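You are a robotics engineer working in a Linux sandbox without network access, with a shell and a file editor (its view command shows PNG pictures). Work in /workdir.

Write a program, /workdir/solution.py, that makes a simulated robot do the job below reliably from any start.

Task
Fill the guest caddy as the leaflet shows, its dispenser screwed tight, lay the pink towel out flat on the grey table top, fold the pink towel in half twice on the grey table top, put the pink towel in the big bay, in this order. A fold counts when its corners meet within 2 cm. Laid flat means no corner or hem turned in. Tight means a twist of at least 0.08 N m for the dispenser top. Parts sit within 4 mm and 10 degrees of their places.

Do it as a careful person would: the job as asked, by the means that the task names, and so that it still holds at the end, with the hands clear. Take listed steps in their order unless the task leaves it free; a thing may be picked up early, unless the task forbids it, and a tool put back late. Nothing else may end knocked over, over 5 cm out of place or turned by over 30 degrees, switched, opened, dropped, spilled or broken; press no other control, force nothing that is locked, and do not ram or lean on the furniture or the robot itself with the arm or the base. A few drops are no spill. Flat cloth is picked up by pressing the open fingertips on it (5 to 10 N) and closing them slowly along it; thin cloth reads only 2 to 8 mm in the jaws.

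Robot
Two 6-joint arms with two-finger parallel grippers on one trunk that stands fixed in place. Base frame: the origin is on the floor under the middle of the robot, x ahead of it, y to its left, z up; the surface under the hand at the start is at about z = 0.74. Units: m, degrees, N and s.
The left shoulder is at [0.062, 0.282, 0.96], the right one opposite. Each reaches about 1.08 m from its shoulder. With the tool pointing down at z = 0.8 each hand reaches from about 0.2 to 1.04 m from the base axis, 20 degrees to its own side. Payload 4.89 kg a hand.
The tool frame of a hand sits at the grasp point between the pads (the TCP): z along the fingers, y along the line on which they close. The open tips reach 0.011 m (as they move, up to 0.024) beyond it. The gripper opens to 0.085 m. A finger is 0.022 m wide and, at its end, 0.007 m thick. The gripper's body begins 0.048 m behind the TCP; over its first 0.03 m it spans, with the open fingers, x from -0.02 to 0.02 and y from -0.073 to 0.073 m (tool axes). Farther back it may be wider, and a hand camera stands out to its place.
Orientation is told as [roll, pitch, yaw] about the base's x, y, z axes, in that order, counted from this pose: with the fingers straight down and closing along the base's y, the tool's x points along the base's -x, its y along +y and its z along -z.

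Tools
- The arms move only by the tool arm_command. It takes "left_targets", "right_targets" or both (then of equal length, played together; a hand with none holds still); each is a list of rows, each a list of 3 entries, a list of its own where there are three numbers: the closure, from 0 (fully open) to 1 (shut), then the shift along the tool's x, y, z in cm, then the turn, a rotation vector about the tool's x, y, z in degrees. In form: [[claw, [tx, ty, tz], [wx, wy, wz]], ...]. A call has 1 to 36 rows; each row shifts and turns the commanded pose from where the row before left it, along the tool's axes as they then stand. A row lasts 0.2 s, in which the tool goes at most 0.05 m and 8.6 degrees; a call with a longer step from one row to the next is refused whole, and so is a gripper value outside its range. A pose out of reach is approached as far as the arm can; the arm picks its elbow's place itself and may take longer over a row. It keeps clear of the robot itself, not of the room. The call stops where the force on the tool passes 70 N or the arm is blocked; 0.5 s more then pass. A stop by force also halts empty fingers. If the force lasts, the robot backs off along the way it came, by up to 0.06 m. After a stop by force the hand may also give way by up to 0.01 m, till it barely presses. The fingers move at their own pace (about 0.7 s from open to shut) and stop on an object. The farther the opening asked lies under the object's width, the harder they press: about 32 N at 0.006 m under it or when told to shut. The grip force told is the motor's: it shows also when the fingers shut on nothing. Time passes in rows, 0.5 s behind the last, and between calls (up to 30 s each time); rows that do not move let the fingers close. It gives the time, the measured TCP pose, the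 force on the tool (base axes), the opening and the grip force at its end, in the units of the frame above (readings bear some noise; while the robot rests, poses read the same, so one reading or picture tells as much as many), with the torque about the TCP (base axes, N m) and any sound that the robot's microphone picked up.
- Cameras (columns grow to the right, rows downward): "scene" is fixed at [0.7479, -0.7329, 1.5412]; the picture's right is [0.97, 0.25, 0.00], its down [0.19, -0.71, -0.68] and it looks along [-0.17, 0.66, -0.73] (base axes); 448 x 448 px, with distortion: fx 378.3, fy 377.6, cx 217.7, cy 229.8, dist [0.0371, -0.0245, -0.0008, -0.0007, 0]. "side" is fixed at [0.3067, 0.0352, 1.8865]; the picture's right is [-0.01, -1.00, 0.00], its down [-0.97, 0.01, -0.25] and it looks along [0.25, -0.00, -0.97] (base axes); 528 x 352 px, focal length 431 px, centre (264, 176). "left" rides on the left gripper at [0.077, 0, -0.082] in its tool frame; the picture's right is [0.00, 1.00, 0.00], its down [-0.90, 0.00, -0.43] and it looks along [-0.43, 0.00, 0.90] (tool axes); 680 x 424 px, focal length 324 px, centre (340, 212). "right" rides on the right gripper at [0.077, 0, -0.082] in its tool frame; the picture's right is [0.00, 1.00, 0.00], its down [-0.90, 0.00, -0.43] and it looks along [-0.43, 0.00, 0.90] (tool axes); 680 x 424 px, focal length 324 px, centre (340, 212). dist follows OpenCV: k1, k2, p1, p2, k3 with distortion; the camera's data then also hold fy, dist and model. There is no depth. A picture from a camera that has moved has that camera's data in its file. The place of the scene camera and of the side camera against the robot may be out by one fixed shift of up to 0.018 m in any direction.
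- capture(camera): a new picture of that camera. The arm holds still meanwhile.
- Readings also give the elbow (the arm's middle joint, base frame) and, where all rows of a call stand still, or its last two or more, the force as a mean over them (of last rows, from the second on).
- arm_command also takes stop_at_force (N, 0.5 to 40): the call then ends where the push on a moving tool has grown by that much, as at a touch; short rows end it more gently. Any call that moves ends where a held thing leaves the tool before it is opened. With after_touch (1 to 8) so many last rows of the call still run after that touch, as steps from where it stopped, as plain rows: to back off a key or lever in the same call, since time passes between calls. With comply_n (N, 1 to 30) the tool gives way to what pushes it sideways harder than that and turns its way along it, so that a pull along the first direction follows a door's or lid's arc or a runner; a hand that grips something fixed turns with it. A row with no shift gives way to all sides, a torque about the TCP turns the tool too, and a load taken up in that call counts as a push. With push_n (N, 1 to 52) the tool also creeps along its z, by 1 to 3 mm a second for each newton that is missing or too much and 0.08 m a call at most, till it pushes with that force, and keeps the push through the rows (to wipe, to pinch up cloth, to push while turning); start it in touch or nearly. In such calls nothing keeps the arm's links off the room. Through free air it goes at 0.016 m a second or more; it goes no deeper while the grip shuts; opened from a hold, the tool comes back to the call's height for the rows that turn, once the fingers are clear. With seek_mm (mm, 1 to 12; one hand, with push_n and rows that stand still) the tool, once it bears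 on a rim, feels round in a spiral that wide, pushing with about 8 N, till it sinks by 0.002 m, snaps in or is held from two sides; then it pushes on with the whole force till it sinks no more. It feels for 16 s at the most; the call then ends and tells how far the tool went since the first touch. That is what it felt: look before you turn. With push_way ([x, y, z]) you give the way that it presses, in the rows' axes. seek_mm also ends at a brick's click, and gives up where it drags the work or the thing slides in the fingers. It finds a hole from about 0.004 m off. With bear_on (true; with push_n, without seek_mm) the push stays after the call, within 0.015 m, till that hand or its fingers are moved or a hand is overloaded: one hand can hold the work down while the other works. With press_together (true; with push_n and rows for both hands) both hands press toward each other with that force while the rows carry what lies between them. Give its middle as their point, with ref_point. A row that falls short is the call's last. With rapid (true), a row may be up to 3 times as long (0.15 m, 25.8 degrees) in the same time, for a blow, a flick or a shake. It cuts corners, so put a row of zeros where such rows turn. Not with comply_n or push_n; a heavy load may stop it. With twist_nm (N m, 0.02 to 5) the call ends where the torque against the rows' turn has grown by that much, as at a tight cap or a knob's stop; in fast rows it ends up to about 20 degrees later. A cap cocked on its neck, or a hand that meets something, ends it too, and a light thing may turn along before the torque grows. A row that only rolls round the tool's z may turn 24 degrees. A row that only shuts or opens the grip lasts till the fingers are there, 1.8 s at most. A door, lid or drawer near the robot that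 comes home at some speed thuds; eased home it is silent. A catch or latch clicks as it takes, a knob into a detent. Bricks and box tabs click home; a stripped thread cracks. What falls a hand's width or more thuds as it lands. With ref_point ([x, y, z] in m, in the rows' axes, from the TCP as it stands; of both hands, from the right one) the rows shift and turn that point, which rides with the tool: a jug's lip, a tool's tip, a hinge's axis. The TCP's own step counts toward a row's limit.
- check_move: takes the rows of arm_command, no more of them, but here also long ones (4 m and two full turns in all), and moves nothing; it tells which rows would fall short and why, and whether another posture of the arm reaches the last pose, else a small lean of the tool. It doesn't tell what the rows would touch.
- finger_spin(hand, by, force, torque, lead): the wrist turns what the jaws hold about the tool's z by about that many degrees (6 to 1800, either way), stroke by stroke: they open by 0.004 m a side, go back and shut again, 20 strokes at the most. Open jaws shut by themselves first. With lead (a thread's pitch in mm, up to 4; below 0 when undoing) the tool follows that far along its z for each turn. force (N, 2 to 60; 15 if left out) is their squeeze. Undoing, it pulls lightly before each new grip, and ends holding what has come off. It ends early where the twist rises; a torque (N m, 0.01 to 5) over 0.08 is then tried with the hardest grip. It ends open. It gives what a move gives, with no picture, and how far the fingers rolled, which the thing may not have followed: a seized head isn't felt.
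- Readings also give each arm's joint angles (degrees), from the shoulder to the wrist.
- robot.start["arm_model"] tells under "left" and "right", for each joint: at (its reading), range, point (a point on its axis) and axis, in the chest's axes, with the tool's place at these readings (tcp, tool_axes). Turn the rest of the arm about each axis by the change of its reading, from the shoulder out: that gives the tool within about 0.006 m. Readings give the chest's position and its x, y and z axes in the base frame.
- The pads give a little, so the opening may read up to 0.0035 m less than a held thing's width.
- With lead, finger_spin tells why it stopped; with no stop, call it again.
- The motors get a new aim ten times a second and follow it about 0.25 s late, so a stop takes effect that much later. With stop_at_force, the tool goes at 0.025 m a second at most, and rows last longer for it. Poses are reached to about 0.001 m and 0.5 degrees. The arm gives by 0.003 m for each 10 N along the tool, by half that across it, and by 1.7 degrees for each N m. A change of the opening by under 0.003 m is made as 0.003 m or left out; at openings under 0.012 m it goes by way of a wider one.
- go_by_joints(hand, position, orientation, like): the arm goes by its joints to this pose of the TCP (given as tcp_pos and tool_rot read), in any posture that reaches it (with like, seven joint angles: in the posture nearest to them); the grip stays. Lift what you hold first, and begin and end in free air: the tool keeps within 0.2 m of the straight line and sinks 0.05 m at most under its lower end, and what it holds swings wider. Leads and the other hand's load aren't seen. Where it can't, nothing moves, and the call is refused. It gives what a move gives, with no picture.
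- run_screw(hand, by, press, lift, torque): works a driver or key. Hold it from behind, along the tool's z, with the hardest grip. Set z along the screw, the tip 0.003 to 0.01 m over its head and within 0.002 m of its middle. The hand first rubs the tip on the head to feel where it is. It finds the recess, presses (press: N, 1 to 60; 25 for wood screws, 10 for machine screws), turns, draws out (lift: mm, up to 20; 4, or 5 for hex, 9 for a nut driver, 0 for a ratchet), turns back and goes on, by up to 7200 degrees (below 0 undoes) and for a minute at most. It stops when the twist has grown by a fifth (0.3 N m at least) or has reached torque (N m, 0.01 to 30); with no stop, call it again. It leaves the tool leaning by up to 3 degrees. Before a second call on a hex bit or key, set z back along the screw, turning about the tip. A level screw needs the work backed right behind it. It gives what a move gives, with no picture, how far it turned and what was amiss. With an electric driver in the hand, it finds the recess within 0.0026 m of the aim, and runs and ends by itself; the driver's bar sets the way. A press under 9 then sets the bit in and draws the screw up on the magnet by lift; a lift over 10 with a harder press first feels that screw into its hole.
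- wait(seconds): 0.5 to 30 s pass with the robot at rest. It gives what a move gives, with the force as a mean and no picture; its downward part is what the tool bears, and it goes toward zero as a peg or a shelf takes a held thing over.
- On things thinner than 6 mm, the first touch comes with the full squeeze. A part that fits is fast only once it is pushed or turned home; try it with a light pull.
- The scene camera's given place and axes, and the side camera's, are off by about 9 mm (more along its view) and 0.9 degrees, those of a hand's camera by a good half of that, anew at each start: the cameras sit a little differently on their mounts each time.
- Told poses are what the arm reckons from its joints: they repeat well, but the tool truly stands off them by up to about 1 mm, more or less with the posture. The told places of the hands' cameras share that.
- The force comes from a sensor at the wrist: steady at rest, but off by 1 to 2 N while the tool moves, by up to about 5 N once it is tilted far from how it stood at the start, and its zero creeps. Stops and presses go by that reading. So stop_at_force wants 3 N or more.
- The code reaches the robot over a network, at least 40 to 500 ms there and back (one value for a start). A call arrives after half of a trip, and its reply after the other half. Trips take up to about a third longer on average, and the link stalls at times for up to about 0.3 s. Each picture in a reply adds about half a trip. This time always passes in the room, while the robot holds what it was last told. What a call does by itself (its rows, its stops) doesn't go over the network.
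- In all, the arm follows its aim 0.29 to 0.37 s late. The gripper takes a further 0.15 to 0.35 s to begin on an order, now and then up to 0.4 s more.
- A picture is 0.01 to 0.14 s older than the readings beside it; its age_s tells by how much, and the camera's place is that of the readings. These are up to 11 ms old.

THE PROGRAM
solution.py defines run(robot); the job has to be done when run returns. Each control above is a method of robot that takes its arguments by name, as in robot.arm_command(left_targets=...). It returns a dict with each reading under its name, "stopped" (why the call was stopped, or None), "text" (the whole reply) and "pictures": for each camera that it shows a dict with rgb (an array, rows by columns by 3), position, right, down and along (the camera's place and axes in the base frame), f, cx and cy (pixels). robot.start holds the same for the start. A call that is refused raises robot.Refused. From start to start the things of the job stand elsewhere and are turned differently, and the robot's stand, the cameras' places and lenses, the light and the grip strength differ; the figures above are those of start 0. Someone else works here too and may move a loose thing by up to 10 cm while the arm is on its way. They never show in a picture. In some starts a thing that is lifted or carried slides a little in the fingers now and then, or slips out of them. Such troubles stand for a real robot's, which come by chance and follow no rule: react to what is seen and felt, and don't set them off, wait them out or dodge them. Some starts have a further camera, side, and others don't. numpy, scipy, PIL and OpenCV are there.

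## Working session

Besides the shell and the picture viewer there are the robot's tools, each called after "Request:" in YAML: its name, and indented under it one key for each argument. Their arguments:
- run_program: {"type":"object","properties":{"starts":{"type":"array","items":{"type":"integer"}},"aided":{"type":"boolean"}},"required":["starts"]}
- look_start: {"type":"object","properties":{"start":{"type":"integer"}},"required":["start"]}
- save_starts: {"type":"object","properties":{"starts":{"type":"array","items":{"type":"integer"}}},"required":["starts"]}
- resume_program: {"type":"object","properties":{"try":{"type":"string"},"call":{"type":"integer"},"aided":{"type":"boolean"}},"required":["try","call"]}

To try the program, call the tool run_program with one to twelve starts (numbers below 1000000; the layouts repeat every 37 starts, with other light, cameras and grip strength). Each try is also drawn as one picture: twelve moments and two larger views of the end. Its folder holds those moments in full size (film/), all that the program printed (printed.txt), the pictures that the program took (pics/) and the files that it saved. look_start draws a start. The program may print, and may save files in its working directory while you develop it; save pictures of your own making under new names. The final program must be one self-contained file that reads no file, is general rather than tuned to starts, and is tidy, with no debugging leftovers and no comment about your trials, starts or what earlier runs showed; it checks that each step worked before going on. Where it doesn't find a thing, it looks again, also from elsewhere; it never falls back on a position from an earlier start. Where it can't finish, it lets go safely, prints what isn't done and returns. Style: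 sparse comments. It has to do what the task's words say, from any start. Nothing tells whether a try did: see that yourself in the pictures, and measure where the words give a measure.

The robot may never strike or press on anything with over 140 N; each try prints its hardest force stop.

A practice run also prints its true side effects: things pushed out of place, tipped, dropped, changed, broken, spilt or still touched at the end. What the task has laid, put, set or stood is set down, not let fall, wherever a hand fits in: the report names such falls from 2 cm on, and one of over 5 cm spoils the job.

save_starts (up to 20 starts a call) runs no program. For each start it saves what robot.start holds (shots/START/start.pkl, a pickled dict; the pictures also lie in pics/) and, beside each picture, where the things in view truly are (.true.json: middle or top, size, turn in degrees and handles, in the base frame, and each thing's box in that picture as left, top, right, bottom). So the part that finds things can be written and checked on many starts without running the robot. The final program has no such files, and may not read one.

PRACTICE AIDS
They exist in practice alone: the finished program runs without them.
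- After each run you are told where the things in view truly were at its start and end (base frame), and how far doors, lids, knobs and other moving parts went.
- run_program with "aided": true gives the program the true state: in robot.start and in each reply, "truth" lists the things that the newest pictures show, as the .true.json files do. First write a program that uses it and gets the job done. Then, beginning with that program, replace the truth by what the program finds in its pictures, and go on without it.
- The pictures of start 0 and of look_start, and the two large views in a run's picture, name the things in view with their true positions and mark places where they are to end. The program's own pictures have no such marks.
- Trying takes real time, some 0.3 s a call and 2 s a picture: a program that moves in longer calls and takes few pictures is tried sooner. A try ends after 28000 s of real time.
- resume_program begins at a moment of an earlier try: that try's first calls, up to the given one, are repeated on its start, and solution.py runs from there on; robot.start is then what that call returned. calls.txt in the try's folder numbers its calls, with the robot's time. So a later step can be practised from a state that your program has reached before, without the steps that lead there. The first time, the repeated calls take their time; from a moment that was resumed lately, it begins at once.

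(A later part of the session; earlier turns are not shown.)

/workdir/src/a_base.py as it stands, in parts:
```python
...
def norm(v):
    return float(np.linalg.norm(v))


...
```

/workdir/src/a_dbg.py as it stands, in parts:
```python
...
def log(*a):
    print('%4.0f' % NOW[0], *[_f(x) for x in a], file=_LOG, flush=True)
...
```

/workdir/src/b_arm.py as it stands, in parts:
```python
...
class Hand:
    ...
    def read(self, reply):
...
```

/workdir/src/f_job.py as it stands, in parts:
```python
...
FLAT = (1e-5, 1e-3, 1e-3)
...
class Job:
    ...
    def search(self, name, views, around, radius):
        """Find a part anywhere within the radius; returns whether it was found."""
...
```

Request:
run_program:
  starts: [17,54,91,128,165,202,16,53,90,33,70,107]
  aided: true

```text
start 17: the program ran to its end; ended at 331 s after 138 calls; force stops 0; side effects: none; picture: runs/021_start17/film.png
truly, at the start (base frame, m): square dispenser bottle middle [0.724, -0.418, 0.765], turned -95.0 degrees; round guest jar middle [0.5, -0.495, 0.779], turned 90.0 degrees; wooden jar lid middle [0.505, -0.405, 0.763], turned 90.0 degrees; oblong soap holder middle [0.47, -0.654, 0.751], turned 77.0 degrees; yellow guest soap middle [0.37, -0.403, 0.764], turned -51.0 degrees; dispenser top middle [0.696, -0.515, 0.754], turned -3.0 degrees; pink towel middle [0.528, -0.225, 0.759], its own corners [[0.567, -0.34, 0.745], [0.612, -0.237, 0.751], [0.643, -0.104, 0.743], [0.534, -0.307, 0.8]], 30% lying open; grey table top top [0.695, -0.1, 0.74], turned -90.0 degrees; big bay top [0.495, 0.136, 0.746], turned -90.0 degrees; guest caddy middle [0.495, 0.18, 0.755], turned -90.0 degrees; guest set board middle [0.495, -0.45, 0.782], turned -90.0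 degrees; blue t-shirt middle [0.683, -0.706, 0.772], its own corners (two of the hem, then the upper outer ends) [[0.604, -0.71, 0.741], [0.676, -0.702, 0.741], [0.732, -0.804, 0.741], [0.628, -0.629, 0.741]], the middle of its top edge [0.767, -0.729, 0.745], 21% lying open
truly, at the end (base frame, m): square dispenser bottle middle [0.724, -0.418, 0.765], turned -95.0 degrees; round guest jar middle [0.5, -0.524, 0.779], turned 90.0 degrees; wooden jar lid middle [0.504, -0.435, 0.763], turned 90.0 degrees; oblong soap holder middle [0.47, -0.654, 0.751], turned 77.0 degrees; yellow guest soap middle [0.369, -0.433, 0.764], turned -51.0 degrees; dispenser top middle [0.687, -0.518, 0.755], turned 57.0 degrees; pink towel middle [0.483, 0.17, 0.761], its own corners [[0.404, 0.257, 0.772], [0.386, 0.247, 0.767], [0.406, 0.223, 0.749], [0.425, 0.194, 0.749]], 28% lying open; grey table top top [0.695, -0.1, 0.74], turned -90.0 degrees; big bay top [0.495, 0.169, 0.746], turned -90.0 degrees; guest caddy middle [0.495, 0.213, 0.755], turned -90.0 degrees; guest set board middle [0.494, -0.48, 0.782], turned -90.0 degrees; blue t-shirt middle [0.683, -0.706, 0.772], its own corners (two of the hem, then the upper outer ends) [[0.604, -0.71, 0.741], [0.676, -0.702, 0.741], [0.732, -0.804, 0.741], [0.628, -0.629, 0.741]], the middle of its top edge [0.767, -0.729, 0.745], 21% lying open; caddy leaflet middle [0.882, -0.068, 0.873], turned -95.0 degrees
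towel: the towel was lost or caught (stopped in row 14 (right hand): the held thing left the tool; the commanded pose is now the measured one)

start 54: the program ran to its end; ended at 242 s after 107 calls; force stops 0; side effects: none; picture: runs/021_start54/film.png
truly, at the start (base frame, m): square dispenser bottle middle [0.724, -0.418, 0.765], turned -95.0 degrees; round guest jar middle [0.5, -0.495, 0.779], turned 90.0 degrees; wooden jar lid middle [0.505, -0.405, 0.763], turned 90.0 degrees; oblong soap holder middle [0.47, -0.654, 0.751], turned 77.0 degrees; yellow guest soap middle [0.37, -0.403, 0.764], turned -51.0 degrees; dispenser top middle [0.696, -0.515, 0.754], turned -3.0 degrees; pink towel middle [0.528, -0.225, 0.759], its own corners [[0.567, -0.34, 0.745], [0.612, -0.237, 0.751], [0.643, -0.104, 0.743], [0.534, -0.307, 0.8]], 30% lying open; grey table top top [0.695, -0.1, 0.74], turned -90.0 degrees; big bay top [0.495, 0.136, 0.746], turned -90.0 degrees; caddy leaflet middle [0.882, -0.068, 0.873], turned -95.0 degrees; guest caddy middle [0.495, 0.18, 0.755], turned -90.0 degrees; guest set board middle [0.495, -0.45, 0.782], turned -90.0 degrees
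truly, at the end (base frame, m): square dispenser bottle middle [0.724, -0.418, 0.765], turned -95.0 degrees; round guest jar middle [0.499, -0.524, 0.779], turned 89.0 degrees; wooden jar lid middle [0.505, -0.435, 0.763], turned 90.0 degrees; oblong soap holder middle [0.47, -0.654, 0.751], turned 77.0 degrees; yellow guest soap middle [0.362, -0.439, 0.764], turned -52.0 degrees; dispenser top middle [0.686, -0.519, 0.755], turned 59.0 degrees; pink towel middle [0.51, -0.22, 0.753], its own corners [[0.574, -0.239, 0.743], [0.437, -0.404, 0.754], [0.499, -0.151, 0.743], [0.544, -0.013, 0.743]], 46% lying open; grey table top top [0.695, -0.1, 0.74], turned -90.0 degrees; big bay top [0.495, 0.17, 0.746], turned -90.0 degrees; guest caddy middle [0.495, 0.214, 0.755], turned -90.0 degrees; caddy leaflet middle [0.882, -0.068, 0.873], turned -95.0 degrees
towel: the arms would meet

start 91: the program ran to its end; ended at 205 s after 96 calls; force stops 0; side effects: none; picture: runs/021_start91/film.png
truly, at the start (base frame, m): square dispenser bottle middle [0.724, -0.418, 0.765], turned -95.0 degrees; round guest jar middle [0.5, -0.495, 0.779], turned 90.0 degrees; wooden jar lid middle [0.505, -0.405, 0.763], turned 90.0 degrees; oblong soap holder middle [0.47, -0.654, 0.751], turned 77.0 degrees; yellow guest soap middle [0.37, -0.403, 0.764], turned -51.0 degrees; dispenser top middle [0.696, -0.515, 0.754], turned -3.0 degrees; pink towel middle [0.528, -0.225, 0.759], its own corners [[0.567, -0.34, 0.745], [0.612, -0.237, 0.751], [0.643, -0.104, 0.743], [0.534, -0.307, 0.8]], 30% lying open; grey table top top [0.695, -0.1, 0.74], turned -90.0 degrees; big bay top [0.495, 0.136, 0.746], turned -90.0 degrees; guest caddy middle [0.495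, 0.18, 0.755], turned -90.0 degrees; caddy leaflet middle [0.882, -0.068, 0.873], turned -95.0 degrees; guest set board middle [0.495, -0.45, 0.782], turned -90.0 degrees
truly, at the end (base frame, m): square dispenser bottle middle [0.724, -0.418, 0.765], turned -95.0 degrees; round guest jar middle [0.5, -0.524, 0.779], turned 90.0 degrees; wooden jar lid middle [0.505, -0.434, 0.763], turned 90.0 degrees; oblong soap holder middle [0.47, -0.654, 0.751], turned 77.0 degrees; yellow guest soap middle [0.37, -0.432, 0.764], turned -51.0 degrees; dispenser top middle [0.691, -0.524, 0.751], turned -28.0 degrees; pink towel middle [0.495, 0.17, 0.762], its own corners [[0.413, 0.236, 0.749], [0.398, 0.227, 0.754], [0.4, 0.226, 0.774], [0.402, 0.209, 0.782]], 24% lying open; grey table top top [0.695, -0.1, 0.74], turned -90.0 degrees; big bay top [0.496, 0.17, 0.746], turned -90.0 degrees; guest caddy middle [0.496, 0.214, 0.755], turned -90.0 degrees; guest set board middle [0.495, -0.479, 0.782], turned -90.0 degrees; blue t-shirt middle [0.683, -0.706, 0.772], its own corners (two of the hem, then the upper outer ends) [[0.604, -0.71, 0.741], [0.676, -0.702, 0.741], [0.732, -0.804, 0.741], [0.628, -0.629, 0.741]], the middle of its top edge [0.767, -0.729, 0.745], 21% lying open; caddy leaflet middle [0.882, -0.068, 0.873], turned -95.0 degrees

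start 128: the program ran to its end; ended at 211 s after 96 calls; force stops 0; side effects: none; picture: runs/021_start128/film.png
truly, at the start (base frame, m): square dispenser bottle middle [0.724, -0.418, 0.765], turned -95.0 degrees; round guest jar middle [0.5, -0.495, 0.779], turned 90.0 degrees; wooden jar lid middle [0.505, -0.405, 0.763], turned 90.0 degrees; oblong soap holder middle [0.47, -0.654, 0.751], turned 77.0 degrees; yellow guest soap middle [0.37, -0.403, 0.764], turned -51.0 degrees; dispenser top middle [0.696, -0.515, 0.754], turned -3.0 degrees; pink towel middle [0.528, -0.225, 0.759], its own corners [[0.567, -0.34, 0.745], [0.612, -0.237, 0.751], [0.643, -0.104, 0.743], [0.534, -0.307, 0.8]], 30% lying open; grey table top top [0.695, -0.1, 0.74], turned -90.0 degrees; big bay top [0.495, 0.136, 0.746], turned -90.0 degrees; guest caddy middle [0.495, 0.18, 0.755], turned -90.0 degrees; guest set board middle [0.495, -0.45, 0.782], turned -90.0 degrees; caddy leaflet middle [0.882, -0.068, 0.873], turned -95.0 degrees
truly, at the end (base frame, m): square dispenser bottle middle [0.724, -0.418, 0.765], turned -95.0 degrees; round guest jar middle [0.5, -0.525, 0.779], turned 90.0 degrees; wooden jar lid middle [0.505, -0.435, 0.763], turned 90.0 degrees; oblong soap holder middle [0.47, -0.654, 0.751], turned 77.0 degrees; yellow guest soap middle [0.37, -0.433, 0.764], turned -52.0 degrees; dispenser top middle [0.689, -0.525, 0.751], turned -27.0 degrees; pink towel middle [0.49, 0.153, 0.763], its own corners [[0.43, 0.219, 0.749], [0.401, 0.196, 0.749], [0.406, 0.218, 0.75], [0.401, 0.214, 0.755]], 23% lying open; grey table top top [0.695, -0.1, 0.74], turned -90.0 degrees; big bay top [0.495, 0.169, 0.746], turned -90.0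 degrees; guest caddy middle [0.495, 0.213, 0.755], turned -90.0 degrees; guest set board middle [0.495, -0.48, 0.782], turned -90.0 degrees; blue t-shirt middle [0.683, -0.706, 0.772], its own corners (two of the hem, then the upper outer ends) [[0.604, -0.71, 0.741], [0.676, -0.702, 0.741], [0.732, -0.804, 0.741], [0.628, -0.629, 0.741]], the middle of its top edge [0.767, -0.729, 0.745], 21% lying open; caddy leaflet middle [0.882, -0.068, 0.873], turned -95.0 degrees

start 165: the program ran to its end; ended at 290 s after 118 calls; force stops 0; side effects: none; picture: runs/021_start165/film.png
truly, at the start (base frame, m): square dispenser bottle middle [0.724, -0.418, 0.765], turned -95.0 degrees; round guest jar middle [0.5, -0.495, 0.779], turned 90.0 degrees; wooden jar lid middle [0.505, -0.405, 0.763], turned 90.0 degrees; oblong soap holder middle [0.47, -0.654, 0.751], turned 77.0 degrees; yellow guest soap middle [0.37, -0.403, 0.764], turned -51.0 degrees; dispenser top middle [0.696, -0.515, 0.754], turned -3.0 degrees; pink towel middle [0.528, -0.225, 0.759], its own corners [[0.567, -0.34, 0.745], [0.612, -0.237, 0.751], [0.643, -0.104, 0.743], [0.534, -0.307, 0.8]], 30% lying open; grey table top top [0.695, -0.1, 0.74], turned -90.0 degrees; big bay top [0.495, 0.136, 0.746], turned -90.0 degrees; guest set board middle [0.495, -0.45, 0.782], turned -90.0 degrees; caddy leaflet middle [0.882, -0.068, 0.873], turned -95.0 degrees; guest caddy middle [0.495, 0.18, 0.755], turned -90.0 degrees
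truly, at the end (base frame, m): square dispenser bottle middle [0.724, -0.418, 0.765], turned -95.0 degrees; round guest jar middle [0.499, -0.524, 0.779], turned 90.0 degrees; wooden jar lid middle [0.504, -0.434, 0.763], turned 90.0 degrees; oblong soap holder middle [0.47, -0.654, 0.751], turned 77.0 degrees; yellow guest soap middle [0.369, -0.432, 0.764], turned -52.0 degrees; dispenser top middle [0.686, -0.519, 0.755], turned 57.0 degrees; pink towel middle [0.49, 0.174, 0.761], its own corners [[0.428, 0.245, 0.749], [0.411, 0.248, 0.749], [0.414, 0.258, 0.756], [0.406, 0.251, 0.76]], 24% lying open; grey table top top [0.695, -0.1, 0.74], turned -90.0 degrees; big bay top [0.495, 0.172, 0.746], turned -90.0 degrees; guest caddy middle [0.495, 0.216, 0.755], turned -90.0 degrees; guest set board middle [0.494, -0.479, 0.782], turned -90.0 degrees; blue t-shirt middle [0.683, -0.706, 0.772], its own corners (two of the hem, then the upper outer ends) [[0.604, -0.71, 0.741], [0.676, -0.702, 0.741], [0.732, -0.804, 0.741], [0.628, -0.629, 0.741]], the middle of its top edge [0.767, -0.729, 0.745], 21% lying open; caddy leaflet middle [0.882, -0.068, 0.873], turned -95.0 degrees

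start 202: the program ran to its end; ended at 237 s after 96 calls; force stops 0; side effects: none; picture: runs/021_start202/film.png
truly, at the start (base frame, m): square dispenser bottle middle [0.724, -0.418, 0.765], turned -95.0 degrees; round guest jar middle [0.5, -0.495, 0.779], turned 90.0 degrees; wooden jar lid middle [0.505, -0.405, 0.763], turned 90.0 degrees; oblong soap holder middle [0.47, -0.654, 0.751], turned 77.0 degrees; yellow guest soap middle [0.37, -0.403, 0.764], turned -51.0 degrees; dispenser top middle [0.696, -0.515, 0.754], turned -3.0 degrees; pink towel middle [0.528, -0.225, 0.759], its own corners [[0.567, -0.34, 0.745], [0.612, -0.237, 0.751], [0.643, -0.104, 0.743], [0.534, -0.307, 0.8]], 30% lying open; grey table top top [0.695, -0.1, 0.74], turned -90.0 degrees; big bay top [0.495, 0.136, 0.746], turned -90.0 degrees; guest caddy middle [0.495, 0.18, 0.755], turned -90.0 degrees; caddy leaflet middle [0.882, -0.068, 0.873], turned -95.0 degrees; guest set board middle [0.495, -0.45, 0.782], turned -90.0 degrees
truly, at the end (base frame, m): square dispenser bottle middle [0.724, -0.418, 0.765], turned -95.0 degrees; round guest jar middle [0.5, -0.524, 0.779], turned 90.0 degrees; wooden jar lid middle [0.505, -0.435, 0.763], turned 90.0 degrees; oblong soap holder middle [0.47, -0.654, 0.751], turned 77.0 degrees; yellow guest soap middle [0.37, -0.432, 0.764], turned -52.0 degrees; dispenser top middle [0.691, -0.524, 0.751], turned -29.0 degrees; pink towel middle [0.481, 0.167, 0.762], its own corners [[0.438, 0.225, 0.749], [0.388, 0.204, 0.75], [0.395, 0.242, 0.749], [0.394, 0.245, 0.754]], 26% lying open; grey table top top [0.695, -0.1, 0.74], turned -90.0 degrees; big bay top [0.495, 0.17, 0.746], turned -90.0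 degrees; guest caddy middle [0.495, 0.214, 0.755], turned -90.0 degrees; guest set board middle [0.495, -0.48, 0.782], turned -90.0 degrees; blue t-shirt middle [0.683, -0.706, 0.772], its own corners (two of the hem, then the upper outer ends) [[0.604, -0.71, 0.741], [0.676, -0.702, 0.741], [0.732, -0.804, 0.741], [0.628, -0.629, 0.741]], the middle of its top edge [0.767, -0.729, 0.745], 21% lying open; caddy leaflet middle [0.882, -0.068, 0.873], turned -95.0 degrees

start 16: the program ran to its end; ended at 221 s after 96 calls; force stops 1, the hardest at 70 N; side effects: none; picture: runs/021_start16/film.png
truly, at the start (base frame, m): square dispenser bottle middle [0.677, -0.445, 0.785], turned -70.0 degrees; round guest jar middle [0.439, -0.494, 0.779], turned 90.0 degrees; wooden jar lid middle [0.48, -0.404, 0.763], turned -134.0 degrees; oblong soap holder middle [0.372, -0.62, 0.751], turned -75.0 degrees; yellow guest soap middle [0.342, -0.426, 0.764], turned -107.0 degrees; dispenser top middle [0.569, -0.371, 0.774], turned 16.0 degrees; pink towel middle [0.477, -0.157, 0.76], its own corners [[0.499, -0.278, 0.744], [0.577, -0.151, 0.759], [0.609, -0.058, 0.744], [0.458, -0.243, 0.797]], 31% lying open; grey table top top [0.645, -0.1, 0.74], turned -90.0 degrees; big bay top [0.445, 0.136, 0.746], turned -90.0 degrees; caddy leaflet middle [0.743, -0.09, 0.873], turned -88.0 degrees; guest caddy middle [0.445, 0.18, 0.755], turned -90.0 degrees; guest set board middle [0.434, -0.449, 0.782], turned -90.0 degrees
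truly, at the end (base frame, m): square dispenser bottle middle [0.677, -0.445, 0.785], turned -70.0 degrees; round guest jar middle [0.439, -0.524, 0.779], turned 90.0 degrees; wooden jar lid middle [0.48, -0.435, 0.763], turned -134.0 degrees; oblong soap holder middle [0.372, -0.62, 0.751], turned -75.0 degrees; yellow guest soap middle [0.341, -0.459, 0.764], turned -107.0 degrees; dispenser top middle [0.567, -0.403, 0.774], turned 37.0 degrees; pink towel middle [0.44, 0.166, 0.762], its own corners [[0.386, 0.237, 0.749], [0.367, 0.23, 0.749], [0.364, 0.209, 0.749], [0.332, 0.208, 0.769]], 25% lying open; grey table top top [0.645, -0.1, 0.74], turned -90.0 degrees; big bay top [0.445, 0.171, 0.746], turned -90.0 degrees; guest caddy middle [0.445, 0.215, 0.755], turned -90.0 degrees; guest set board middle [0.434, -0.48, 0.782], turned -90.0 degrees; caddy leaflet middle [0.743, -0.09, 0.873], turned -88.0 degrees; blue t-shirt middle [0.633, -0.706, 0.772], its own corners (two of the hem, then the upper outer ends) [[0.554, -0.71, 0.741], [0.626, -0.702, 0.741], [0.682, -0.804, 0.741], [0.578, -0.629, 0.741]], the middle of its top edge [0.717, -0.729, 0.745], 21% lying open

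start 53: the program ran to its end; ended at 408 s after 158 calls; force stops 2, the hardest at 70 N; side effects: none; picture: runs/021_start53/film.png
truly, at the start (base frame, m): square dispenser bottle middle [0.677, -0.445, 0.785], turned -70.0 degrees; round guest jar middle [0.439, -0.494, 0.779], turned 90.0 degrees; wooden jar lid middle [0.48, -0.404, 0.763], turned -134.0 degrees; oblong soap holder middle [0.372, -0.62, 0.751], turned -75.0 degrees; yellow guest soap middle [0.342, -0.426, 0.764], turned -107.0 degrees; dispenser top middle [0.569, -0.371, 0.774], turned 16.0 degrees; pink towel middle [0.477, -0.157, 0.76], its own corners [[0.499, -0.278, 0.744], [0.577, -0.151, 0.759], [0.609, -0.058, 0.744], [0.458, -0.243, 0.797]], 31% lying open; grey table top top [0.645, -0.1, 0.74], turned -90.0 degrees; big bay top [0.445, 0.136, 0.746], turned -90.0 degrees; caddy leaflet middle [0.743, -0.09, 0.873], turned -88.0 degrees; guest caddy middle [0.445, 0.18, 0.755], turned -90.0 degrees; guest set board middle [0.434, -0.449, 0.782], turned -90.0 degrees
truly, at the end (base frame, m): square dispenser bottle middle [0.677, -0.445, 0.785], turned -70.0 degrees; round guest jar middle [0.439, -0.524, 0.779], turned 90.0 degrees; wooden jar lid middle [0.48, -0.434, 0.763], turned -134.0 degrees; oblong soap holder middle [0.372, -0.62, 0.751], turned -75.0 degrees; yellow guest soap middle [0.341, -0.458, 0.764], turned -107.0 degrees; dispenser top middle [0.567, -0.403, 0.774], turned 43.0 degrees; pink towel middle [0.44, 0.161, 0.764], its own corners [[0.36, 0.234, 0.749], [0.374, 0.191, 0.749], [0.346, 0.228, 0.758], [0.338, 0.21, 0.749]], 24% lying open; grey table top top [0.645, -0.1, 0.74], turned -90.0 degrees; big bay top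 [0.444, 0.171, 0.746], turned -91.0 degrees; guest set board middle [0.434, -0.479, 0.782], turned -90.0 degrees; guest caddy middle [0.444, 0.215, 0.755], turned -91.0 degrees; caddy leaflet middle [0.743, -0.09, 0.873], turned -88.0 degrees; blue t-shirt middle [0.633, -0.706, 0.772], its own corners (two of the hem, then the upper outer ends) [[0.554, -0.71, 0.741], [0.626, -0.702, 0.741], [0.682, -0.804, 0.741], [0.578, -0.629, 0.741]], the middle of its top edge [0.717, -0.729, 0.745], 21% lying open
towel: the arm stopped on its way (stopped in row 2 (right hand): the force on the tool passed its limit at 70 N (the readings are from after the stop); the commanded pose is now the measured one)

start 90: the program ran to its end; ended at 239 s after 107 calls; force stops 1, the hardest at 70 N; side effects: none; picture: runs/021_start90/film.png
truly, at the start (base frame, m): square dispenser bottle middle [0.677, -0.445, 0.785], turned -70.0 degrees; round guest jar middle [0.439, -0.494, 0.779], turned 90.0 degrees; wooden jar lid middle [0.48, -0.404, 0.763], turned -134.0 degrees; oblong soap holder middle [0.372, -0.62, 0.751], turned -75.0 degrees; yellow guest soap middle [0.342, -0.426, 0.764], turned -107.0 degrees; dispenser top middle [0.569, -0.371, 0.774], turned 16.0 degrees; pink towel middle [0.477, -0.157, 0.76], its own corners [[0.499, -0.278, 0.744], [0.577, -0.151, 0.759], [0.609, -0.058, 0.744], [0.458, -0.243, 0.797]], 31% lying open; grey table top top [0.645, -0.1, 0.74], turned -90.0 degrees; big bay top [0.445, 0.136, 0.746], turned -90.0 degrees; guest set board middle [0.434, -0.449, 0.782], turned -90.0 degrees; guest caddy middle [0.445, 0.18, 0.755], turned -90.0 degrees; blue t-shirt middle [0.633, -0.706, 0.772], its own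 corners (two of the hem, then the upper outer ends) [[0.554, -0.71, 0.741], [0.626, -0.702, 0.741], [0.682, -0.804, 0.741], [0.578, -0.629, 0.741]], the middle of its top edge [0.717, -0.729, 0.745], 21% lying open
truly, at the end (base frame, m): square dispenser bottle middle [0.677, -0.445, 0.785], turned -70.0 degrees; round guest jar middle [0.44, -0.524, 0.779], turned 90.0 degrees; wooden jar lid middle [0.481, -0.435, 0.763], turned -134.0 degrees; oblong soap holder middle [0.372, -0.62, 0.751], turned -75.0 degrees; yellow guest soap middle [0.342, -0.459, 0.764], turned -107.0 degrees; dispenser top middle [0.567, -0.402, 0.774], turned 42.0 degrees; pink towel middle [0.442, 0.169, 0.761], its own corners [[0.376, 0.225, 0.749], [0.353, 0.237, 0.749], [0.337, 0.235, 0.749], [0.338, 0.23, 0.757]], 25% lying open; grey table top top [0.645, -0.1, 0.74], turned -90.0 degrees; big bay top [0.446, 0.17, 0.746], turned -89.0 degrees; guest caddy middle [0.445, 0.214, 0.755], turned -89.0 degrees; guest set board middle [0.435, -0.48, 0.782], turned -90.0 degrees; caddy leaflet middle [0.743, -0.09, 0.873], turned -88.0 degrees; blue t-shirt middle [0.633, -0.706, 0.772], its own corners (two of the hem, then the upper outer ends) [[0.554, -0.71, 0.741], [0.626, -0.702, 0.741], [0.682, -0.804, 0.741], [0.578, -0.629, 0.741]], the middle of its top edge [0.717, -0.729, 0.745], 21% lying open

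start 33: the program ran to its end; ended at 236 s after 107 calls; force stops 0; side effects: none; picture: runs/021_start33/film.png
truly, at the start (base frame, m): square dispenser bottle middle [0.522, -0.487, 0.794], turned 77.0 degrees; round guest jar middle [0.616, -0.445, 0.779], turned 93.0 degrees; wooden jar lid middle [0.616, -0.355, 0.763], turned 93.0 degrees; oblong soap holder middle [0.793, -0.347, 0.757], turned 65.0 degrees; yellow guest soap middle [0.698, -0.464, 0.764], turned -96.0 degrees; dispenser top middle [0.43, -0.325, 0.762], turned -155.0 degrees; pink towel middle [0.618, -0.184, 0.759], its own corners [[0.652, -0.306, 0.745], [0.736, -0.185, 0.743], [0.746, -0.079, 0.744], [0.601, -0.272, 0.794]], 32% lying open; grey table top top [0.795, -0.05, 0.74], turned -90.0 degrees; big bay top [0.595, 0.186, 0.746], turned -90.0 degrees; guest caddy middle [0.595, 0.23, 0.755], turned -90.0 degrees; guest set board middle [0.608, -0.401, 0.782], turned -87.0 degrees; caddy leaflet middle [0.907, -0.043, 0.873], turned -77.0 degrees
truly, at the end (base frame, m): square dispenser bottle middle [0.515, -0.509, 0.794], turned 73.0 degrees; round guest jar middle [0.611, -0.474, 0.779], turned 90.0 degrees; wooden jar lid middle [0.615, -0.384, 0.763], turned 90.0 degrees; oblong soap holder middle [0.79, -0.377, 0.757], turned 76.0 degrees; yellow guest soap middle [0.692, -0.496, 0.764], turned -98.0 degrees; dispenser top middle [0.446, -0.335, 0.753], turned -44.0 degrees; pink towel middle [0.591, 0.228, 0.765], its own corners [[0.506, 0.305, 0.768], [0.478, 0.198, 0.75], [0.601, 0.234, 0.764], [0.481, 0.279, 0.75]], 24% lying open; grey table top top [0.795, -0.05, 0.74], turned -90.0 degrees; big bay top [0.595, 0.219, 0.746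], turned -90.0 degrees; guest caddy middle [0.595, 0.263, 0.755], turned -90.0 degrees; guest set board middle [0.606, -0.43, 0.782], turned -90.0 degrees; caddy leaflet middle [0.907, -0.043, 0.873], turned -77.0 degrees; blue t-shirt middle [0.783, -0.656, 0.772], its own corners (two of the hem, then the upper outer ends) [[0.704, -0.66, 0.741], [0.776, -0.652, 0.741], [0.832, -0.754, 0.741], [0.728, -0.579, 0.741]], the middle of its top edge [0.867, -0.679, 0.745], 21% lying open

start 70: the program ran to its end; ended at 205 s after 96 calls; force stops 0; side effects: none; picture: runs/021_start70/film.png
truly, at the start (base frame, m): square dispenser bottle middle [0.522, -0.487, 0.794], turned 77.0 degrees; round guest jar middle [0.616, -0.445, 0.779], turned 93.0 degrees; wooden jar lid middle [0.616, -0.355, 0.763], turned 93.0 degrees; oblong soap holder middle [0.793, -0.347, 0.757], turned 65.0 degrees; yellow guest soap middle [0.698, -0.464, 0.764], turned -96.0 degrees; dispenser top middle [0.43, -0.325, 0.762], turned -155.0 degrees; pink towel middle [0.618, -0.184, 0.759], its own corners [[0.652, -0.306, 0.745], [0.736, -0.185, 0.743], [0.746, -0.079, 0.744], [0.601, -0.272, 0.794]], 32% lying open; grey table top top [0.795, -0.05, 0.74], turned -90.0 degrees; big bay top [0.595, 0.186, 0.746], turned -90.0 degrees; guest caddy middle [0.595, 0.23, 0.755], turned -90.0 degrees; guest set board middle [0.608, -0.401, 0.782], turned -87.0 degrees; caddy leaflet middle [0.907, -0.043, 0.873], turned -77.0 degrees
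truly, at the end (base frame, m): square dispenser bottle middle [0.514, -0.51, 0.794], turned 73.0 degrees; round guest jar middle [0.61, -0.474, 0.779], turned 90.0 degrees; wooden jar lid middle [0.614, -0.385, 0.763], turned 90.0 degrees; oblong soap holder middle [0.789, -0.377, 0.757], turned 76.0 degrees; yellow guest soap middle [0.691, -0.496, 0.764], turned -98.0 degrees; dispenser top middle [0.445, -0.333, 0.752], turned -38.0 degrees; pink towel middle [0.603, 0.213, 0.761], its own corners [[0.524, 0.283, 0.749], [0.498, 0.271, 0.749], [0.518, 0.288, 0.762], [0.514, 0.284, 0.778]], 26% lying open; grey table top top [0.795, -0.05, 0.74], turned -90.0 degrees; big bay top [0.596, 0.218, 0.746], turned -90.0 degrees; guest caddy middle [0.595, 0.262, 0.755], turned -90.0 degrees; guest set board middle [0.604, -0.43, 0.782], turned -90.0 degrees; caddy leaflet middle [0.907, -0.043, 0.873], turned -77.0 degrees; blue t-shirt middle [0.783, -0.656, 0.772], its own corners (two of the hem, then the upper outer ends) [[0.704, -0.66, 0.741], [0.776, -0.652, 0.741], [0.832, -0.754, 0.741], [0.728, -0.579, 0.741]], the middle of its top edge [0.867, -0.679, 0.745], 21% lying open

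start 107: the program ran to its end; ended at 334 s after 140 calls; force stops 0; side effects: none; picture: runs/021_start107/film.png
truly, at the start (base frame, m): square dispenser bottle middle [0.522, -0.487, 0.794], turned 77.0 degrees; round guest jar middle [0.616, -0.445, 0.779], turned 93.0 degrees; wooden jar lid middle [0.616, -0.355, 0.763], turned 93.0 degrees; oblong soap holder middle [0.793, -0.347, 0.757], turned 65.0 degrees; yellow guest soap middle [0.698, -0.464, 0.764], turned -96.0 degrees; dispenser top middle [0.43, -0.325, 0.762], turned -155.0 degrees; pink towel middle [0.618, -0.184, 0.759], its own corners [[0.652, -0.306, 0.745], [0.736, -0.185, 0.743], [0.746, -0.079, 0.744], [0.601, -0.272, 0.794]], 32% lying open; grey table top top [0.795, -0.05, 0.74], turned -90.0 degrees; big bay top [0.595, 0.186, 0.746], turned -90.0 degrees; guest caddy middle [0.595, 0.23, 0.755], turned -90.0 degrees; guest set board middle [0.608, -0.401, 0.782], turned -87.0 degrees; caddy leaflet middle [0.907, -0.043, 0.873], turned -77.0 degrees
truly, at the end (base frame, m): square dispenser bottle middle [0.514, -0.508, 0.794], turned 73.0 degrees; round guest jar middle [0.61, -0.473, 0.779], turned 90.0 degrees; wooden jar lid middle [0.615, -0.383, 0.763], turned 90.0 degrees; oblong soap holder middle [0.79, -0.376, 0.757], turned 76.0 degrees; yellow guest soap middle [0.692, -0.495, 0.764], turned -98.0 degrees; dispenser top middle [0.434, -0.356, 0.761], turned -135.0 degrees; pink towel middle [0.594, 0.215, 0.763], its own corners [[0.53, 0.261, 0.749], [0.532, 0.257, 0.755], [0.507, 0.28, 0.766], [0.507, 0.286, 0.769]], 24% lying open; grey table top top [0.795, -0.05, 0.74], turned -90.0 degrees; big bay top [0.595, 0.221, 0.746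], turned -90.0 degrees; guest caddy middle [0.595, 0.265, 0.755], turned -90.0 degrees; guest set board middle [0.605, -0.428, 0.782], turned -90.0 degrees; caddy leaflet middle [0.907, -0.043, 0.873], turned -77.0 degrees; blue t-shirt middle [0.783, -0.656, 0.772], its own corners (two of the hem, then the upper outer ends) [[0.704, -0.66, 0.741], [0.776, -0.652, 0.741], [0.832, -0.754, 0.741], [0.728, -0.579, 0.741]], the middle of its top edge [0.867, -0.679, 0.745], 21% lying open
```

```bash
cd /workdir; cat > tools/tf.py <<'E'
import sys,re,glob,numpy as np
# compact view of towel runs
np.set_printoptions(linewidth=200)
def rel(T,ref): return ' '.join('(%d,%d,%d)'%(*np.round((p-ref)[:2]*1000),round((p[2]-.74)*1000)) for p in T)
for s in sys.argv[2:]:
    L=open(f'/workdir/runs/{sys.argv[1]}_start{s}/log.txt').read().split('\n'); out=[]; folds=[]; T=None; stage=0; flat=False
    for l in L:
        m=re.search(r'  T\w* (\[\[.*?\]\])',l)
        if m: T=np.array(eval(m[1]))
        m=re.search(r'pinch (\d+) c(\S+) ([lr]) .* gap (\S+)',l)
        if m: out.append(f'{m[3]}{m[2]}:{m[4]}')
        m=re.search(r'(diagonal|edge length) (\S+)',l)
        if m: out.append('(%s%s)'%(m[1][0],m[2][1:]))
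        m=re.search(r'trailing \S+ (\S+)',l)
        if m: out.append('t%.1f'%float(m[1]))
        if 'right flap' in l: out.append('RF')
        if 'FAILED' in l: out.append('X['+l.split('FAILED')[1][1:28]+']')
        m=re.search(r' *(\d+)   O \S+ (\S+) (\S+) area (\S+) (\w+) (FLAT)?',l)
        if m and (m[5]=='whole' or flat): 
            if flat and T is not None:
                D=np.linalg.norm((T[:,None]-T[None])[...,:2],axis=2)
                if D.max()>0.3:
                    pairs=sorted([(D[i,j],i,j) for i in range(4) for j in range(i)])[:2]
                    folds.append(f'   {m[1]}s strip {m[3]} '+' '.join(rel([T[max((i,j),key=lambda k:T[k,2])]],T[min((i,j),key=lambda k:T[k,2])]) for _,i,j in pairs))
                else: folds.append(f'   {m[1]}s pack  {m[3]} '+rel(T[np.argsort(T[:,2])],T.mean(0))+' max %d'%(D.max()*1000))
            else: out.append('{%s %s%s}'%(m[1],m[4],m[6] or ''))
            if m[6]: flat=True
    print(s,' '.join(out)); print('\n'.join(folds))
E
python tools/tf.py 021 17 54 91 128 165 202 16 53 90 33 70 107; grep -h -B2 -A1 "passed its limit" runs/021_start{16,53,90}/log.txt | cut -c1-170
```

```text
17 {39 0.305} l2:4.4 t0.6 r0:6.3 (d.454) l1:4.4 X[the towel was lost or caugh] {125 0.457} l1:4.8 t0.7 r-1:7.1 (d.426) l0:4.4 (e.358) {205 0.928} l1:5.7 r2:5.7 (e.324) {234 1.026FLAT} l0:4.4 r3:2.3 l1:10.7 l-1:13.7
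   267s strip [0.15,0.434] (-19,-1,9) (-25,12,9)
   302s pack  [0.168,0.22] (5,-8,3) (-12,18,3) (-18,-8,3) (25,-1,17) max 43
   331s pack  [0.201,0.185] (20,-36,9) (1,-7,9) (-19,17,27) (-1,27,32) max 66
54 {36 0.308} l2:6.0 t3.4 t1.0 r0:7.9 (d.449) RF l-1:6.7 r1:6.0 (e.314) {150 0.885} r1:4.3 t0.8 l3:4.3 (d.450) RF l3:6.0 X[the arms would meet] {242 0.489}

91 {36 0.304} l2:5.6 t0.5 r0:5.6 (d.447) l3:5.6 (e.350) {112 1.032FLAT} l3:4.3 r0:5.6 l2:8.3 l-1:17.5
   143s strip [0.154,0.436] (-32,-8,9) (-35,0,9)
   176s pack  [0.156,0.221] (13,-15,3) (0,32,3) (-2,-13,21) (-11,-3,34) max 48
   205s pack  [0.208,0.158] (10,12,9) (-5,3,14) (-3,2,34) (-1,-15,42) max 29
128 {37 0.304} l2:6.9 t0.5 r0:6.9 (d.463) l3:6.9 (e.351) {117 1.023FLAT} l3:6.9 r0:6.0 l2:9.9 l-1:15.6
   148s strip [0.147,0.445] (-36,9,9) (-42,-5,9)
   182s pack  [0.161,0.231] (25,16,3) (-30,49,3) (-4,-14,11) (7,-51,28) max 106
   211s pack  [0.204,0.153] (20,7,9) (-9,-16,9) (-4,6,10) (-9,2,15) max 37
165 {40 0.310} l2:5.6 t0.9 r0:5.6 (d.459) l3:6.4 (e.305) {125 0.912} l2:5.3 r-1:7.3 (e.354) {156 1.023} l3:5.3 r0:5.9 (e.324) {186 1.031FLAT} l3:3.9 r0:5.9 l2:8.7 l-1:12.3
   222s strip [0.149,0.429] (-17,-6,9) (-18,5,9)
   259s pack  [0.148,0.217] (11,-10,3) (2,16,3) (-6,-9,14) (-6,4,33) max 28
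   289s pack  [0.205,0.159] (13,-6,9) (-4,-3,9) (-1,8,16) (-9,1,20) max 22
202 {43 0.304} l2:6.0 t0.8 r0:4.4 (d.463) l3:6.4 (e.350) {130 1.025FLAT} l3:4.4 r0:6.0 l2:8.4 l-1:13.2
   167s strip [0.144,0.451] (-29,5,9) (-35,-7,9)
   204s pack  [0.167,0.226] (22,-3,3) (-25,27,3) (10,-13,8) (-5,-9,33) max 55
   236s pack  [0.201,0.169] (34,-4,9) (-9,13,9) (-16,-25,10) (-10,16,14) max 54
16 {39 0.314} l2:7.2 t0.5 r0:6.1 (d.483) l3:4.2 (e.349) {121 1.026FLAT} l3:6.8 r0:6.8 l2:7.6 l-1:11.8
   155s strip [0.15,0.43] (-22,4,9) (-22,-12,9)
   190s pack  [0.157,0.214] (15,-11,3) (-1,19,3) (-1,-20,15) (-14,13,16) max 39
   221s pack  [0.209,0.161] (24,16,9) (5,9,9) (2,-12,9) (-30,-13,29) max 61
53 {42 0.314} l2:4.3 t0.5 r0:3.9 (d.480) X[the arm stopped on its way ] {114 0.410} l-1:6.2 t0.9 r1:4.3 (d.360) (e.361) {176 0.581} l2:3.9 t1.2 t0.7 r0:3.9 (d.456) RF l2:7.0 r1:3.9 (e.297) {302 1.015FLAT} l2:3.9 r1:5.9 l3:10.1 l-1:9.4
   339s strip [0.154,0.439] (-38,-7,10) (-38,9,9)
   376s pack  [0.161,0.216] (9,20,3) (3,-16,3) (-18,6,13) (5,-10,35) max 35
   407s pack  [0.205,0.171] (5,18,9) (19,-25,9) (-17,-6,9) (-9,12,18) max 46
90 {37 0.312} l2:6.1 t0.7 r0:4.8 (d.481) l3:4.4 (e.344) {116 0.942} l3:6.5 r0:4.4 (e.316) {145 1.015FLAT} l3:6.8 r0:4.4 l2:8.8 l-1:14.3
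   177s strip [0.145,0.434] (-14,-21,10) (-27,1,9)
   211s pack  [0.155,0.218] (14,-13,3) (5,16,3) (-7,-11,13) (-11,7,26) max 32
   239s pack  [0.225,0.149] (25,-7,9) (2,5,9) (-14,3,9) (-13,-2,17) max 40
33 {36 0.352} l2:4.1 t0.6 r0:4.1 (d.446) l3:4.3 (e.302) {116 0.899} l2:4.1 r1:4.1 (e.313) {144 1.025FLAT} l3:4.1 r0:5.5 l3:7.9 l-1:15.6
   175s strip [0.142,0.44] (2,-3,9) (-36,4,8)
   208s pack  [0.205,0.216] (50,30,3) (-81,50,4) (70,12,7) (-39,-92,13) max 155
   236s pack  [0.199,0.166] (-38,-56,10) (-35,25,10) (85,-20,24) (-10,51,28) max 128
70 {36 0.355} l2:7.2 t0.7 r0:6.0 (d.483) l3:6.4 (e.351) {113 1.040FLAT} l3:7.2 r0:7.6 l2:10.0 l-1:18.4
   144s strip [0.149,0.433] (-21,-5,9) (-24,0,9)
   176s pack  [0.154,0.237] (18,1,3) (-16,31,3) (-3,-24,8) (2,-9,26) max 56
   205s pack  [0.222,0.159] (10,1,9) (-16,-11,9) (4,6,22) (0,2,38) max 28
107 {38 0.352} l2:6.2 t0.7 r0:5.9 (d.450) l3:6.2 (e.302) {120 0.901} l2:5.9 r1:5.9 (e.314) {149 1.020} l3:7.0 r0:6.2 (e.314) {180 1.052} l3:6.2 r0:3.9 (e.313) {208 1.020} l2:3.9 r1:7.0 (e.332) {238 1.032FLAT} l3:5.1 r0:4.3 l2:8.6 l-1:12.9
   270s strip [0.144,0.453] (-36,1,8) (-44,-1,8)
   305s pack  [0.161,0.231] (-22,32,3) (15,3,8) (4,-22,8) (2,-14,9) max 59
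   334s pack  [0.208,0.169] (11,-10,9) (13,-14,15) (-12,9,26) (-12,15,29) max 38
  92 carry r off [ 3.9  0.8 10.7] yaw 45 F [6.9,8.7,29.1] gap 3.9 
  93 carry l off [-0.9  0.9  0. ] yaw 45 F [-0.2,0.2,0.1] gap 3.9 
  93 FAILED the arm stopped on its way (stopped in row 2 (right hand): the force on the tool passed its limit at 70 N (the readings are from after the stop); the commande
 108 carry r off [-0.4 -0.6 -1.2] yaw 45 F [-0.4,0.1,-0.2] gap 3.9 
```

```bash
cd /workdir; ls; ls src tools; wc -l src/*.py; cat tools/build.sh
```

```text
__pycache__
log.txt
old
pics
runs
shots
solution.py
src
start0
tools
v
src:
a_base.py
a_dbg.py
b_arm.py
c_view.py
d_models.py
d_search.py
e_room.py
f_job.py
g_outline.py
h_towel.py
i_fold.py
j_run.py
x_f1.py
x_fold.py
x_k.py
x_probe.py
x_state.py
x_towel.py

tools:
build.sh
data.py
dev.py
k.sh
mock.py
mont.py
pinches.py
revive.py
startsmap.py
t_caddy.py
t_corner.py
t_corner2.py
t_dims.py
t_find.py
t_miss.py
t_outline.py
t_p.py
t_parts.py
t_plan.py
t_pump.py
tf.py
tl.sh
tr.py
tv.py
    96 src/a_base.py
    50 src/a_dbg.py
   164 src/b_arm.py
   279 src/c_view.py
    50 src/d_models.py
   140 src/d_search.py
   144 src/e_room.py
   321 src/f_job.py
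   101 src/g_outline.py
   342 src/h_towel.py
    75 src/i_fold.py
     9 src/j_run.py
    38 src/x_f1.py
    23 src/x_fold.py
     1 src/x_k.py
    18 src/x_probe.py
    18 src/x_state.py
    20 src/x_towel.py
  1889 total
#!/bin/sh
cd /workdir
if [ "$1" = final ]; then cat src/a_base.py src/[b-w]_*.py | grep -v '  #D$' > solution.py; else cat src/[a-w]_*.py $@ > solution.py; fi
python -m pyflakes solution.py 2>/dev/null | grep -v "multiple\|imported but" | head; python -m py_compile solution.py
```

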